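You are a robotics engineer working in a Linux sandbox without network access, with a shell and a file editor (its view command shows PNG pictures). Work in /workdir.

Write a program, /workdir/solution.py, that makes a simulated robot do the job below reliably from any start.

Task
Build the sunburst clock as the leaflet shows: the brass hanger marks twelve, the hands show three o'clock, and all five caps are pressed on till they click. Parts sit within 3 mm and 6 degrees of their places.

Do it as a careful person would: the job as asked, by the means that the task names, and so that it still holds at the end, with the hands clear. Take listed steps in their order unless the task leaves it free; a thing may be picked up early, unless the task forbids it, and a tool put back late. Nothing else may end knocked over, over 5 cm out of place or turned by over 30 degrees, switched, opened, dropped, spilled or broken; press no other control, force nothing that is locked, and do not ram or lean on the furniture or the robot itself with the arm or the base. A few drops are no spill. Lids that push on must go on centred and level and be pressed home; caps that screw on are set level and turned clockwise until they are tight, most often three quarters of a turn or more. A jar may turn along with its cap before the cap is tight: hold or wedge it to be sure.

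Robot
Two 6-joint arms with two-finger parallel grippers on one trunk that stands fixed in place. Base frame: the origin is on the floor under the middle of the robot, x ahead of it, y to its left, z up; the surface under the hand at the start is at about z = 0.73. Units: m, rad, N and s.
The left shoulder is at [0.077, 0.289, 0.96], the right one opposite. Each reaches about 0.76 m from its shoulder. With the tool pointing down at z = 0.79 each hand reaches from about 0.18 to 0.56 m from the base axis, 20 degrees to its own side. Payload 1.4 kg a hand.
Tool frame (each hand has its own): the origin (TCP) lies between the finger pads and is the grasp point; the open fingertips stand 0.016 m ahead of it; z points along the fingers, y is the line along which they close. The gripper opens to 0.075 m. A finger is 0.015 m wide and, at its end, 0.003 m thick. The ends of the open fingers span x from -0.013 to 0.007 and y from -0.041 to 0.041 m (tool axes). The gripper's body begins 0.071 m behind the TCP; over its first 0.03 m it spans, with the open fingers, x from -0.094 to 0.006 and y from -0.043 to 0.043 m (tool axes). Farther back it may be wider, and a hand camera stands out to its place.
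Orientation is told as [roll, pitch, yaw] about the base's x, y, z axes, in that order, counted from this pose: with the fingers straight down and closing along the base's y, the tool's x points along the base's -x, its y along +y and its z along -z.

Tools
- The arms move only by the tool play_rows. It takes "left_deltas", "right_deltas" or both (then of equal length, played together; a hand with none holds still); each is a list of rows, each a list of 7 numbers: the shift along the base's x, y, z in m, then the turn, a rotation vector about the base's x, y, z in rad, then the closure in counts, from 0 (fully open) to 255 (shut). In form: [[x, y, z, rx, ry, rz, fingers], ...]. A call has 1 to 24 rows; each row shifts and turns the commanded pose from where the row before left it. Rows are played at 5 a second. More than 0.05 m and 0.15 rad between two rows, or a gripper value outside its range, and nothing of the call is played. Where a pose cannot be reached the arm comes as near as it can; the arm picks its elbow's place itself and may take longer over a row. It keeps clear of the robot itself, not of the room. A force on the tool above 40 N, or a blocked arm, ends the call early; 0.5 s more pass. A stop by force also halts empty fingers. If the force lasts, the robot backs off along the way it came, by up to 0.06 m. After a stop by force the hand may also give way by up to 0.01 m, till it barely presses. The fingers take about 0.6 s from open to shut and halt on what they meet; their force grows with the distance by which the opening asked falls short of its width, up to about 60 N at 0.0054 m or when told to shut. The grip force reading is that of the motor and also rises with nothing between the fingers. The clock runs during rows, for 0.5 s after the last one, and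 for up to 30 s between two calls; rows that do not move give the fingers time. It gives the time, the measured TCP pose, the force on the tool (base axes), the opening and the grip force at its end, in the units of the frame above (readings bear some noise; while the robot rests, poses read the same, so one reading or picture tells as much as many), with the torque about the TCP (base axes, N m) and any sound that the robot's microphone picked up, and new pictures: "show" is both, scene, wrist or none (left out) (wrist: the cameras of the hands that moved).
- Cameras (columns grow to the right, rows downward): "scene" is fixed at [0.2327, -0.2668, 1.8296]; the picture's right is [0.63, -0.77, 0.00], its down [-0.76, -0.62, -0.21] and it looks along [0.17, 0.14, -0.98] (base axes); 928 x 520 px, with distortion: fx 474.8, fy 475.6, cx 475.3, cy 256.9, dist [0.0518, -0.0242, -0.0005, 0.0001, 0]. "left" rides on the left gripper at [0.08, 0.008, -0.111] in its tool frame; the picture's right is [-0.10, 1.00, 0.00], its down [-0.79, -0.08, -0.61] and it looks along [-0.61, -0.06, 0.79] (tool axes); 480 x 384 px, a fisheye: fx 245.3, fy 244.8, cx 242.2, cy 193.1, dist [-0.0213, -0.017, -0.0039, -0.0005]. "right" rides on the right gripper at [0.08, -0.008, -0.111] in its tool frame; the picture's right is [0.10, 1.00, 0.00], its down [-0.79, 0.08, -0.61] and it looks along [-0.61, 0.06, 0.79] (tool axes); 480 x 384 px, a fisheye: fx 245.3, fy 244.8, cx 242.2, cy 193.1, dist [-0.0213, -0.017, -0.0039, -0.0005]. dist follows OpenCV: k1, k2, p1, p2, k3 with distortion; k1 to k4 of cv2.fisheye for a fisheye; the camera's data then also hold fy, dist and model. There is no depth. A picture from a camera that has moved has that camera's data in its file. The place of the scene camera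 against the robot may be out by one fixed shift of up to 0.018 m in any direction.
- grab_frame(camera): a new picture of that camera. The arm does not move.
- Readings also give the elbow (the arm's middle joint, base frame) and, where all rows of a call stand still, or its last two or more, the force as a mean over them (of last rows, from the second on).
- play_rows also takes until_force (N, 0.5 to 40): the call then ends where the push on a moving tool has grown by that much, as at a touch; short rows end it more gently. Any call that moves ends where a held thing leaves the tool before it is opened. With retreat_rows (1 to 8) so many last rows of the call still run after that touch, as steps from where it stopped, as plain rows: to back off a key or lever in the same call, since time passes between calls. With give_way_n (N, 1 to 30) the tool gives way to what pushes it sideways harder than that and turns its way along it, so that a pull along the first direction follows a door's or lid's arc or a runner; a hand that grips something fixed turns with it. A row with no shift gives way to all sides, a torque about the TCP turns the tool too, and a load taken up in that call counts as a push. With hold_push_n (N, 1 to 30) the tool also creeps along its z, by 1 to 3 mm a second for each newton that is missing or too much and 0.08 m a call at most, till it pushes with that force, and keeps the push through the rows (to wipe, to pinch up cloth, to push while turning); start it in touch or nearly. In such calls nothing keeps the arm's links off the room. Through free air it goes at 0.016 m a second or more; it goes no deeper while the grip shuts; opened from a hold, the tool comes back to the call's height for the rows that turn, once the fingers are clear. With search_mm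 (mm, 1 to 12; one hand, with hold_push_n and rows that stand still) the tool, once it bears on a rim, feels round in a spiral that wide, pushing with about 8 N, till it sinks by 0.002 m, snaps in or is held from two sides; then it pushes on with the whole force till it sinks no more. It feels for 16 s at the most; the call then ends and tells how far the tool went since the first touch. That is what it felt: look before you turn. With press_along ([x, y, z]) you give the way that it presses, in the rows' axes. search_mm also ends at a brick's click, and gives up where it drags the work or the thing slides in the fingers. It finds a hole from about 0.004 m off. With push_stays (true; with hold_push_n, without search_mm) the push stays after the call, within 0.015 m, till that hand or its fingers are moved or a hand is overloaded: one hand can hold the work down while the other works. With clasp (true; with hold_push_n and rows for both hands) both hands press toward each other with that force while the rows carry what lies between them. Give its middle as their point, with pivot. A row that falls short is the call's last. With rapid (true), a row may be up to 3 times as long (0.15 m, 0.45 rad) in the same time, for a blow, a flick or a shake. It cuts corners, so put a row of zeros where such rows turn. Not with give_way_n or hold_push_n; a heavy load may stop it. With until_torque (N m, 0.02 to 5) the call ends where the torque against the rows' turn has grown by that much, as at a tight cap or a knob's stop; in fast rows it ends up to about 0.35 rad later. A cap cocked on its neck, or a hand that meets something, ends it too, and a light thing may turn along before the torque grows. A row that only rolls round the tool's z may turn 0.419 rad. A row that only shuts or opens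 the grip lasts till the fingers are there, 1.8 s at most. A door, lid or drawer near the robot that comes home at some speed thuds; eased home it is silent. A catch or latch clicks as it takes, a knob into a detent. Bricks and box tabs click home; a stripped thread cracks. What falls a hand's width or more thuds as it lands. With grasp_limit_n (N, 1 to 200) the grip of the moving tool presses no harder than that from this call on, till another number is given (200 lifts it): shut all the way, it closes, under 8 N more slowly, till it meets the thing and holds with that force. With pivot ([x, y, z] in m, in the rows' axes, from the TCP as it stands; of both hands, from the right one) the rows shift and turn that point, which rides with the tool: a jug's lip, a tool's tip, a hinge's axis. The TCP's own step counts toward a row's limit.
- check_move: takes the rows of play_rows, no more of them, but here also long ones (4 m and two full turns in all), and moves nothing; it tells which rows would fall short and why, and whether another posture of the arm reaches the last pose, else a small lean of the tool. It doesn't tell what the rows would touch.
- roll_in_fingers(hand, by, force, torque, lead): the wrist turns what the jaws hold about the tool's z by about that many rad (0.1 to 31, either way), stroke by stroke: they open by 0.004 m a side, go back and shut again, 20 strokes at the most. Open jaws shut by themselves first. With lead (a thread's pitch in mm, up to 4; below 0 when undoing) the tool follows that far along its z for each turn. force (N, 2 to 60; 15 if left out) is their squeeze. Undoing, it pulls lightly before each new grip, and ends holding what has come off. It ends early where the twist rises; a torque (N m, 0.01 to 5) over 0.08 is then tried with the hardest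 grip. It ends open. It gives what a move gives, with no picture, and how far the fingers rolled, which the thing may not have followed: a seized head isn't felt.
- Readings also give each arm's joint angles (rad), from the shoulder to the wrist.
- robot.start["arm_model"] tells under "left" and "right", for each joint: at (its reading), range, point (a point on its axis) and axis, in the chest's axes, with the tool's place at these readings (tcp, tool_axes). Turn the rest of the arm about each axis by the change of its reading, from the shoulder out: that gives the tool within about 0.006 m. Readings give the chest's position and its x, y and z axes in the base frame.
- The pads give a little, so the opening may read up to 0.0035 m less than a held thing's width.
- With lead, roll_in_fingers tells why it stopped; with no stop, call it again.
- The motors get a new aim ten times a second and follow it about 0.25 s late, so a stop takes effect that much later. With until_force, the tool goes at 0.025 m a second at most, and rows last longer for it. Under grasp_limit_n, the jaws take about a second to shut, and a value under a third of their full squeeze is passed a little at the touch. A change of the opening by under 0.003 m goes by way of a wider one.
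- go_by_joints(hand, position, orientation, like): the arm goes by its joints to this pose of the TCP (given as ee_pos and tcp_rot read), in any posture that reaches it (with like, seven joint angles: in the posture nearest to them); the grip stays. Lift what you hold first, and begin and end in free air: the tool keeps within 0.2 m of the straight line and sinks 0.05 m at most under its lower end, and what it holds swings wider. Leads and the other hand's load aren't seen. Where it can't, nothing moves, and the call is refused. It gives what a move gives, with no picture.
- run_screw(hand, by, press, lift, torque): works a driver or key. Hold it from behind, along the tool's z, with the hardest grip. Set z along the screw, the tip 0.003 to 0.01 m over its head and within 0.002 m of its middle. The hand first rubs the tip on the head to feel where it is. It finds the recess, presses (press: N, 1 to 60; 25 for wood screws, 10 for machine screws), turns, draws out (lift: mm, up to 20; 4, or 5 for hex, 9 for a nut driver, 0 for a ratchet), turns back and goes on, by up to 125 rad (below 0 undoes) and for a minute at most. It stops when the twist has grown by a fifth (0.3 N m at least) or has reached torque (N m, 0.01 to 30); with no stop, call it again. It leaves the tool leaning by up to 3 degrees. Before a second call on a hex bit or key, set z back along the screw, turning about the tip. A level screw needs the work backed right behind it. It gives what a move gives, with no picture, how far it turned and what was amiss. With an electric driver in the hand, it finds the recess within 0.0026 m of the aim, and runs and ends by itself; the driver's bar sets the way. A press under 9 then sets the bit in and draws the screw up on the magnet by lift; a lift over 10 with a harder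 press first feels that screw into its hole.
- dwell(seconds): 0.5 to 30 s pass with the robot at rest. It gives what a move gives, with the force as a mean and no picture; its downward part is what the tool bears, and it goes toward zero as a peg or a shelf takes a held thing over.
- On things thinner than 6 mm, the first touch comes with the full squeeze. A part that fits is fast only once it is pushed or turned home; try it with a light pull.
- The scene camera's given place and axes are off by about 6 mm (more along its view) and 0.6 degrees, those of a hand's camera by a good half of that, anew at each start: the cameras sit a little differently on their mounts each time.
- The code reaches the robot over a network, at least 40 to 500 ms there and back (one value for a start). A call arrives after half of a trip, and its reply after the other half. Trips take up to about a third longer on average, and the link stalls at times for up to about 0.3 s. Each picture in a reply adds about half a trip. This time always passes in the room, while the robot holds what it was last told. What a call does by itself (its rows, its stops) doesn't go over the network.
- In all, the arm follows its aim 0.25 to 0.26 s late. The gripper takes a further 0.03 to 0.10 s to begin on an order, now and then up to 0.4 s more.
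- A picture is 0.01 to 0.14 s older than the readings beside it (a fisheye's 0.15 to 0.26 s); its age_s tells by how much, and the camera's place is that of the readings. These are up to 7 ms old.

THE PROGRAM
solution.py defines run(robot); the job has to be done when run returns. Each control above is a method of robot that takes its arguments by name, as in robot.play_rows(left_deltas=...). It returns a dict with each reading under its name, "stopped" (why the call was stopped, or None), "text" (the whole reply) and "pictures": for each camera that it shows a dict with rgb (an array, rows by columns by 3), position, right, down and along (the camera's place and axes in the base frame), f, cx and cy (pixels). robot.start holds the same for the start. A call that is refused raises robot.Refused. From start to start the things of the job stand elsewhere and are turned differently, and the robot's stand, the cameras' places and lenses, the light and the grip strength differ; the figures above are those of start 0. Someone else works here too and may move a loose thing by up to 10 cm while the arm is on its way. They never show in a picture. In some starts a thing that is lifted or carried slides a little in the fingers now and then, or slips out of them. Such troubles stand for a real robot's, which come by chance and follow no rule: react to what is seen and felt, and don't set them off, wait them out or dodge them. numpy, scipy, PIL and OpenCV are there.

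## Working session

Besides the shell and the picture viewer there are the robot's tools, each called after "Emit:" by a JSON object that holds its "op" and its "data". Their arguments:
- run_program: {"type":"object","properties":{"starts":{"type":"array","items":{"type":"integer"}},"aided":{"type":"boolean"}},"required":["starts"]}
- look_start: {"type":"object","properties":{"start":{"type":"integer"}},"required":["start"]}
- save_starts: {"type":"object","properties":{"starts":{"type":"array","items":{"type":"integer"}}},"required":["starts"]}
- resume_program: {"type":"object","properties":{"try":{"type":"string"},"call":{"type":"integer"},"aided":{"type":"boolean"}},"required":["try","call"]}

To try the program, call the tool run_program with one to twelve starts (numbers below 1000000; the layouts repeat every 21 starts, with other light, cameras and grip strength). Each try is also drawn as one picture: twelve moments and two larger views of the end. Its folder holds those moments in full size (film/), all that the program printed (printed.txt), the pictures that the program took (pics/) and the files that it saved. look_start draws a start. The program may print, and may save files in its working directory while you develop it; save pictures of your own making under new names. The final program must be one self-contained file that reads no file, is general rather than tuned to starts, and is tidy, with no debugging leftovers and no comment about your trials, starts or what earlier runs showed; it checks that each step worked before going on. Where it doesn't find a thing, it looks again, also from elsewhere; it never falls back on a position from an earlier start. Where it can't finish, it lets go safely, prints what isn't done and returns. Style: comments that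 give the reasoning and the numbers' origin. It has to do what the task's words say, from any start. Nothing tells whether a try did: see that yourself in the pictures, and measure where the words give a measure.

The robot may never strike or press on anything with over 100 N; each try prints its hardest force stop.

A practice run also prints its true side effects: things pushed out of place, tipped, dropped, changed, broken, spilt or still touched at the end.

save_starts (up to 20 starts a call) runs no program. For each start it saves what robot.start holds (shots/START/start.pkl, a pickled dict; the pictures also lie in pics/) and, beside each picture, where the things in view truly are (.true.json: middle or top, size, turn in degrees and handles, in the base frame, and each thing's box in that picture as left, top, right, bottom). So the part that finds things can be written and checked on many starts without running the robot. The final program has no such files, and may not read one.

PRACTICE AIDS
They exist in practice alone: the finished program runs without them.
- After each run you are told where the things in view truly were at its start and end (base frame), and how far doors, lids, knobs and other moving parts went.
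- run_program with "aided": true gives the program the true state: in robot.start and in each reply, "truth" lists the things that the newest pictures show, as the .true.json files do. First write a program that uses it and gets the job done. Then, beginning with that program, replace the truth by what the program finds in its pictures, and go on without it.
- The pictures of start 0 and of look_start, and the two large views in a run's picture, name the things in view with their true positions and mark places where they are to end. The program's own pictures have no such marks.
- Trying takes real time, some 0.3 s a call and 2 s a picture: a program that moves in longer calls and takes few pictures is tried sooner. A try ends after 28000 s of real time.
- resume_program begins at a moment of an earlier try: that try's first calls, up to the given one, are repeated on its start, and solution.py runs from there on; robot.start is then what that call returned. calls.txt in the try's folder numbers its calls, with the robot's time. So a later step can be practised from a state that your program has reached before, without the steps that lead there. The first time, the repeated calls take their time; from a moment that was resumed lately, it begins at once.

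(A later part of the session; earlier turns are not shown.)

Emit:
{"op": "run_program", "data": {"starts": [275]}}

```text
start 275: the program ran to its end; ended at 1557 s after 840 calls; force stops 0; side effects: none; picture: runs/033_start275/film.png
truly, at the start (base frame, m): padauk clock wedge middle [0.708, 0.157, 0.737], turned 130.0 degrees; maple clock wedge middle [0.3, -0.59, 0.741], turned -18.0 degrees; walnut clock wedge middle [0.628, 0.002, 0.746], turned -147.0 degrees; padauk clock wedge middle [0.489, -0.381, 0.746], turned -29.0 degrees; maple clock wedge middle [0.51, 0.231, 0.743], turned 136.0 degrees; walnut clock wedge middle [0.377, -0.368, 0.746], turned 0.0 degrees; padauk clock wedge middle [0.34, -0.007, 0.746], turned 97.0 degrees; maple clock wedge middle [0.667, -0.447, 0.737], turned -109.0 degrees; walnut clock wedge middle [0.384, 0.196, 0.746], turned 85.0 degrees; padauk clock wedge middle [0.318, -0.451, 0.745], turned -147.0 degrees; maple clock wedge middle [0.498, -0.017, 0.746], turned -9.0 degrees; walnut clock wedge middle [0.482, -0.595, 0.745], turned -171.0 degrees; clock rosette middle [0.656, -0.247, 0.735], turned -166.0 degrees; short hour hand middle [0.565, -0.418, 0.75], turned -90.0 degrees; long minute hand middle [0.597, -0.518, 0.75], turned -90.0 degrees; brass clock cap middle [0.423, 0.128, 0.745], turned 64.0 degrees
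truly, at the end (base frame, m): padauk clock wedge middle [0.521, -0.19, 0.768], turned 0.0 degrees; maple clock wedge middle [0.513, -0.219, 0.768], turned -30.0 degrees; walnut clock wedge middle [0.513, -0.161, 0.768], turned 30.0 degrees; padauk clock wedge middle [0.462, -0.248, 0.768], turned -90.0 degrees; maple clock wedge middle [0.412, -0.161, 0.768], turned 150.0 degrees; walnut clock wedge middle [0.491, -0.24, 0.768], turned -60.0 degrees; padauk clock wedge middle [0.463, -0.132, 0.768], turned 90.0 degrees; maple clock wedge middle [0.434, -0.24, 0.768], turned -120.0 degrees; walnut clock wedge middle [0.412, -0.219, 0.768], turned -150.0 degrees; padauk clock wedge middle [0.404, -0.19, 0.768], turned 180.0 degrees; maple clock wedge middle [0.491, -0.14, 0.768], turned 60.0 degrees; walnut clock wedge middle [0.434, -0.14, 0.768], turned 120.0 degrees; clock rosette middle [0.462, -0.19, 0.78], turned -166.0 degrees; short hour hand middle [0.462, -0.203, 0.789], turned -90.0 degrees; long minute hand middle [0.485, -0.19, 0.798], turned 0.0 degrees; brass clock cap middle [0.463, -0.11, 0.781], turned 33.0 degrees
Going on from a fresh look: the right arm: stopped in row 5 (right hand): the held thing left the tool; the commanded pose is now the measured one
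```

```bash
cd /workdir && cmp solution.py runs/033_start275/solution.py && echo same; for s in 030_start{249,250,251,252,253,254,255,256,257} 033_start275; do echo $s slips $(grep -c "left the tool" runs/$s/printed.txt) notdone $(grep -c "Not done" runs/$s/printed.txt); done; python3 - <<'E'
import cv2,glob,os,numpy as np
d='runs/033_start275'
a=cv2.resize(cv2.imread(sorted(glob.glob(d+'/film/*.png'))[-1])[110:270,260:450],(456,384),interpolation=cv2.INTER_CUBIC)
fs=sorted(glob.glob(d+'/pics/*.png'),key=lambda p:int(os.path.basename(p).split('_')[0]))
cv2.imwrite('/tmp/e275.png',np.hstack([a,cv2.imread(fs[-4]),cv2.imread(fs[-1])]))
E
```

```text
same
030_start249 slips 1 notdone 0
030_start250 slips 0 notdone 0
030_start251 slips 1 notdone 0
030_start252 slips 0 notdone 0
030_start253 slips 5 notdone 9
030_start254 slips 2 notdone 0
030_start255 slips 0 notdone 0
030_start256 slips 2 notdone 0
030_start257 slips 0 notdone 0
033_start275 slips 1 notdone 0
```

View /tmp/e275.png

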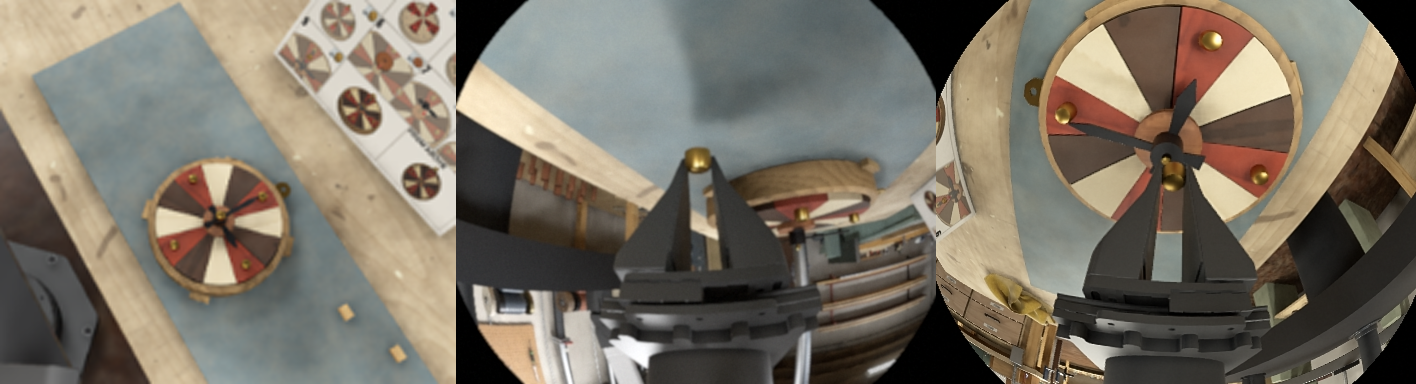

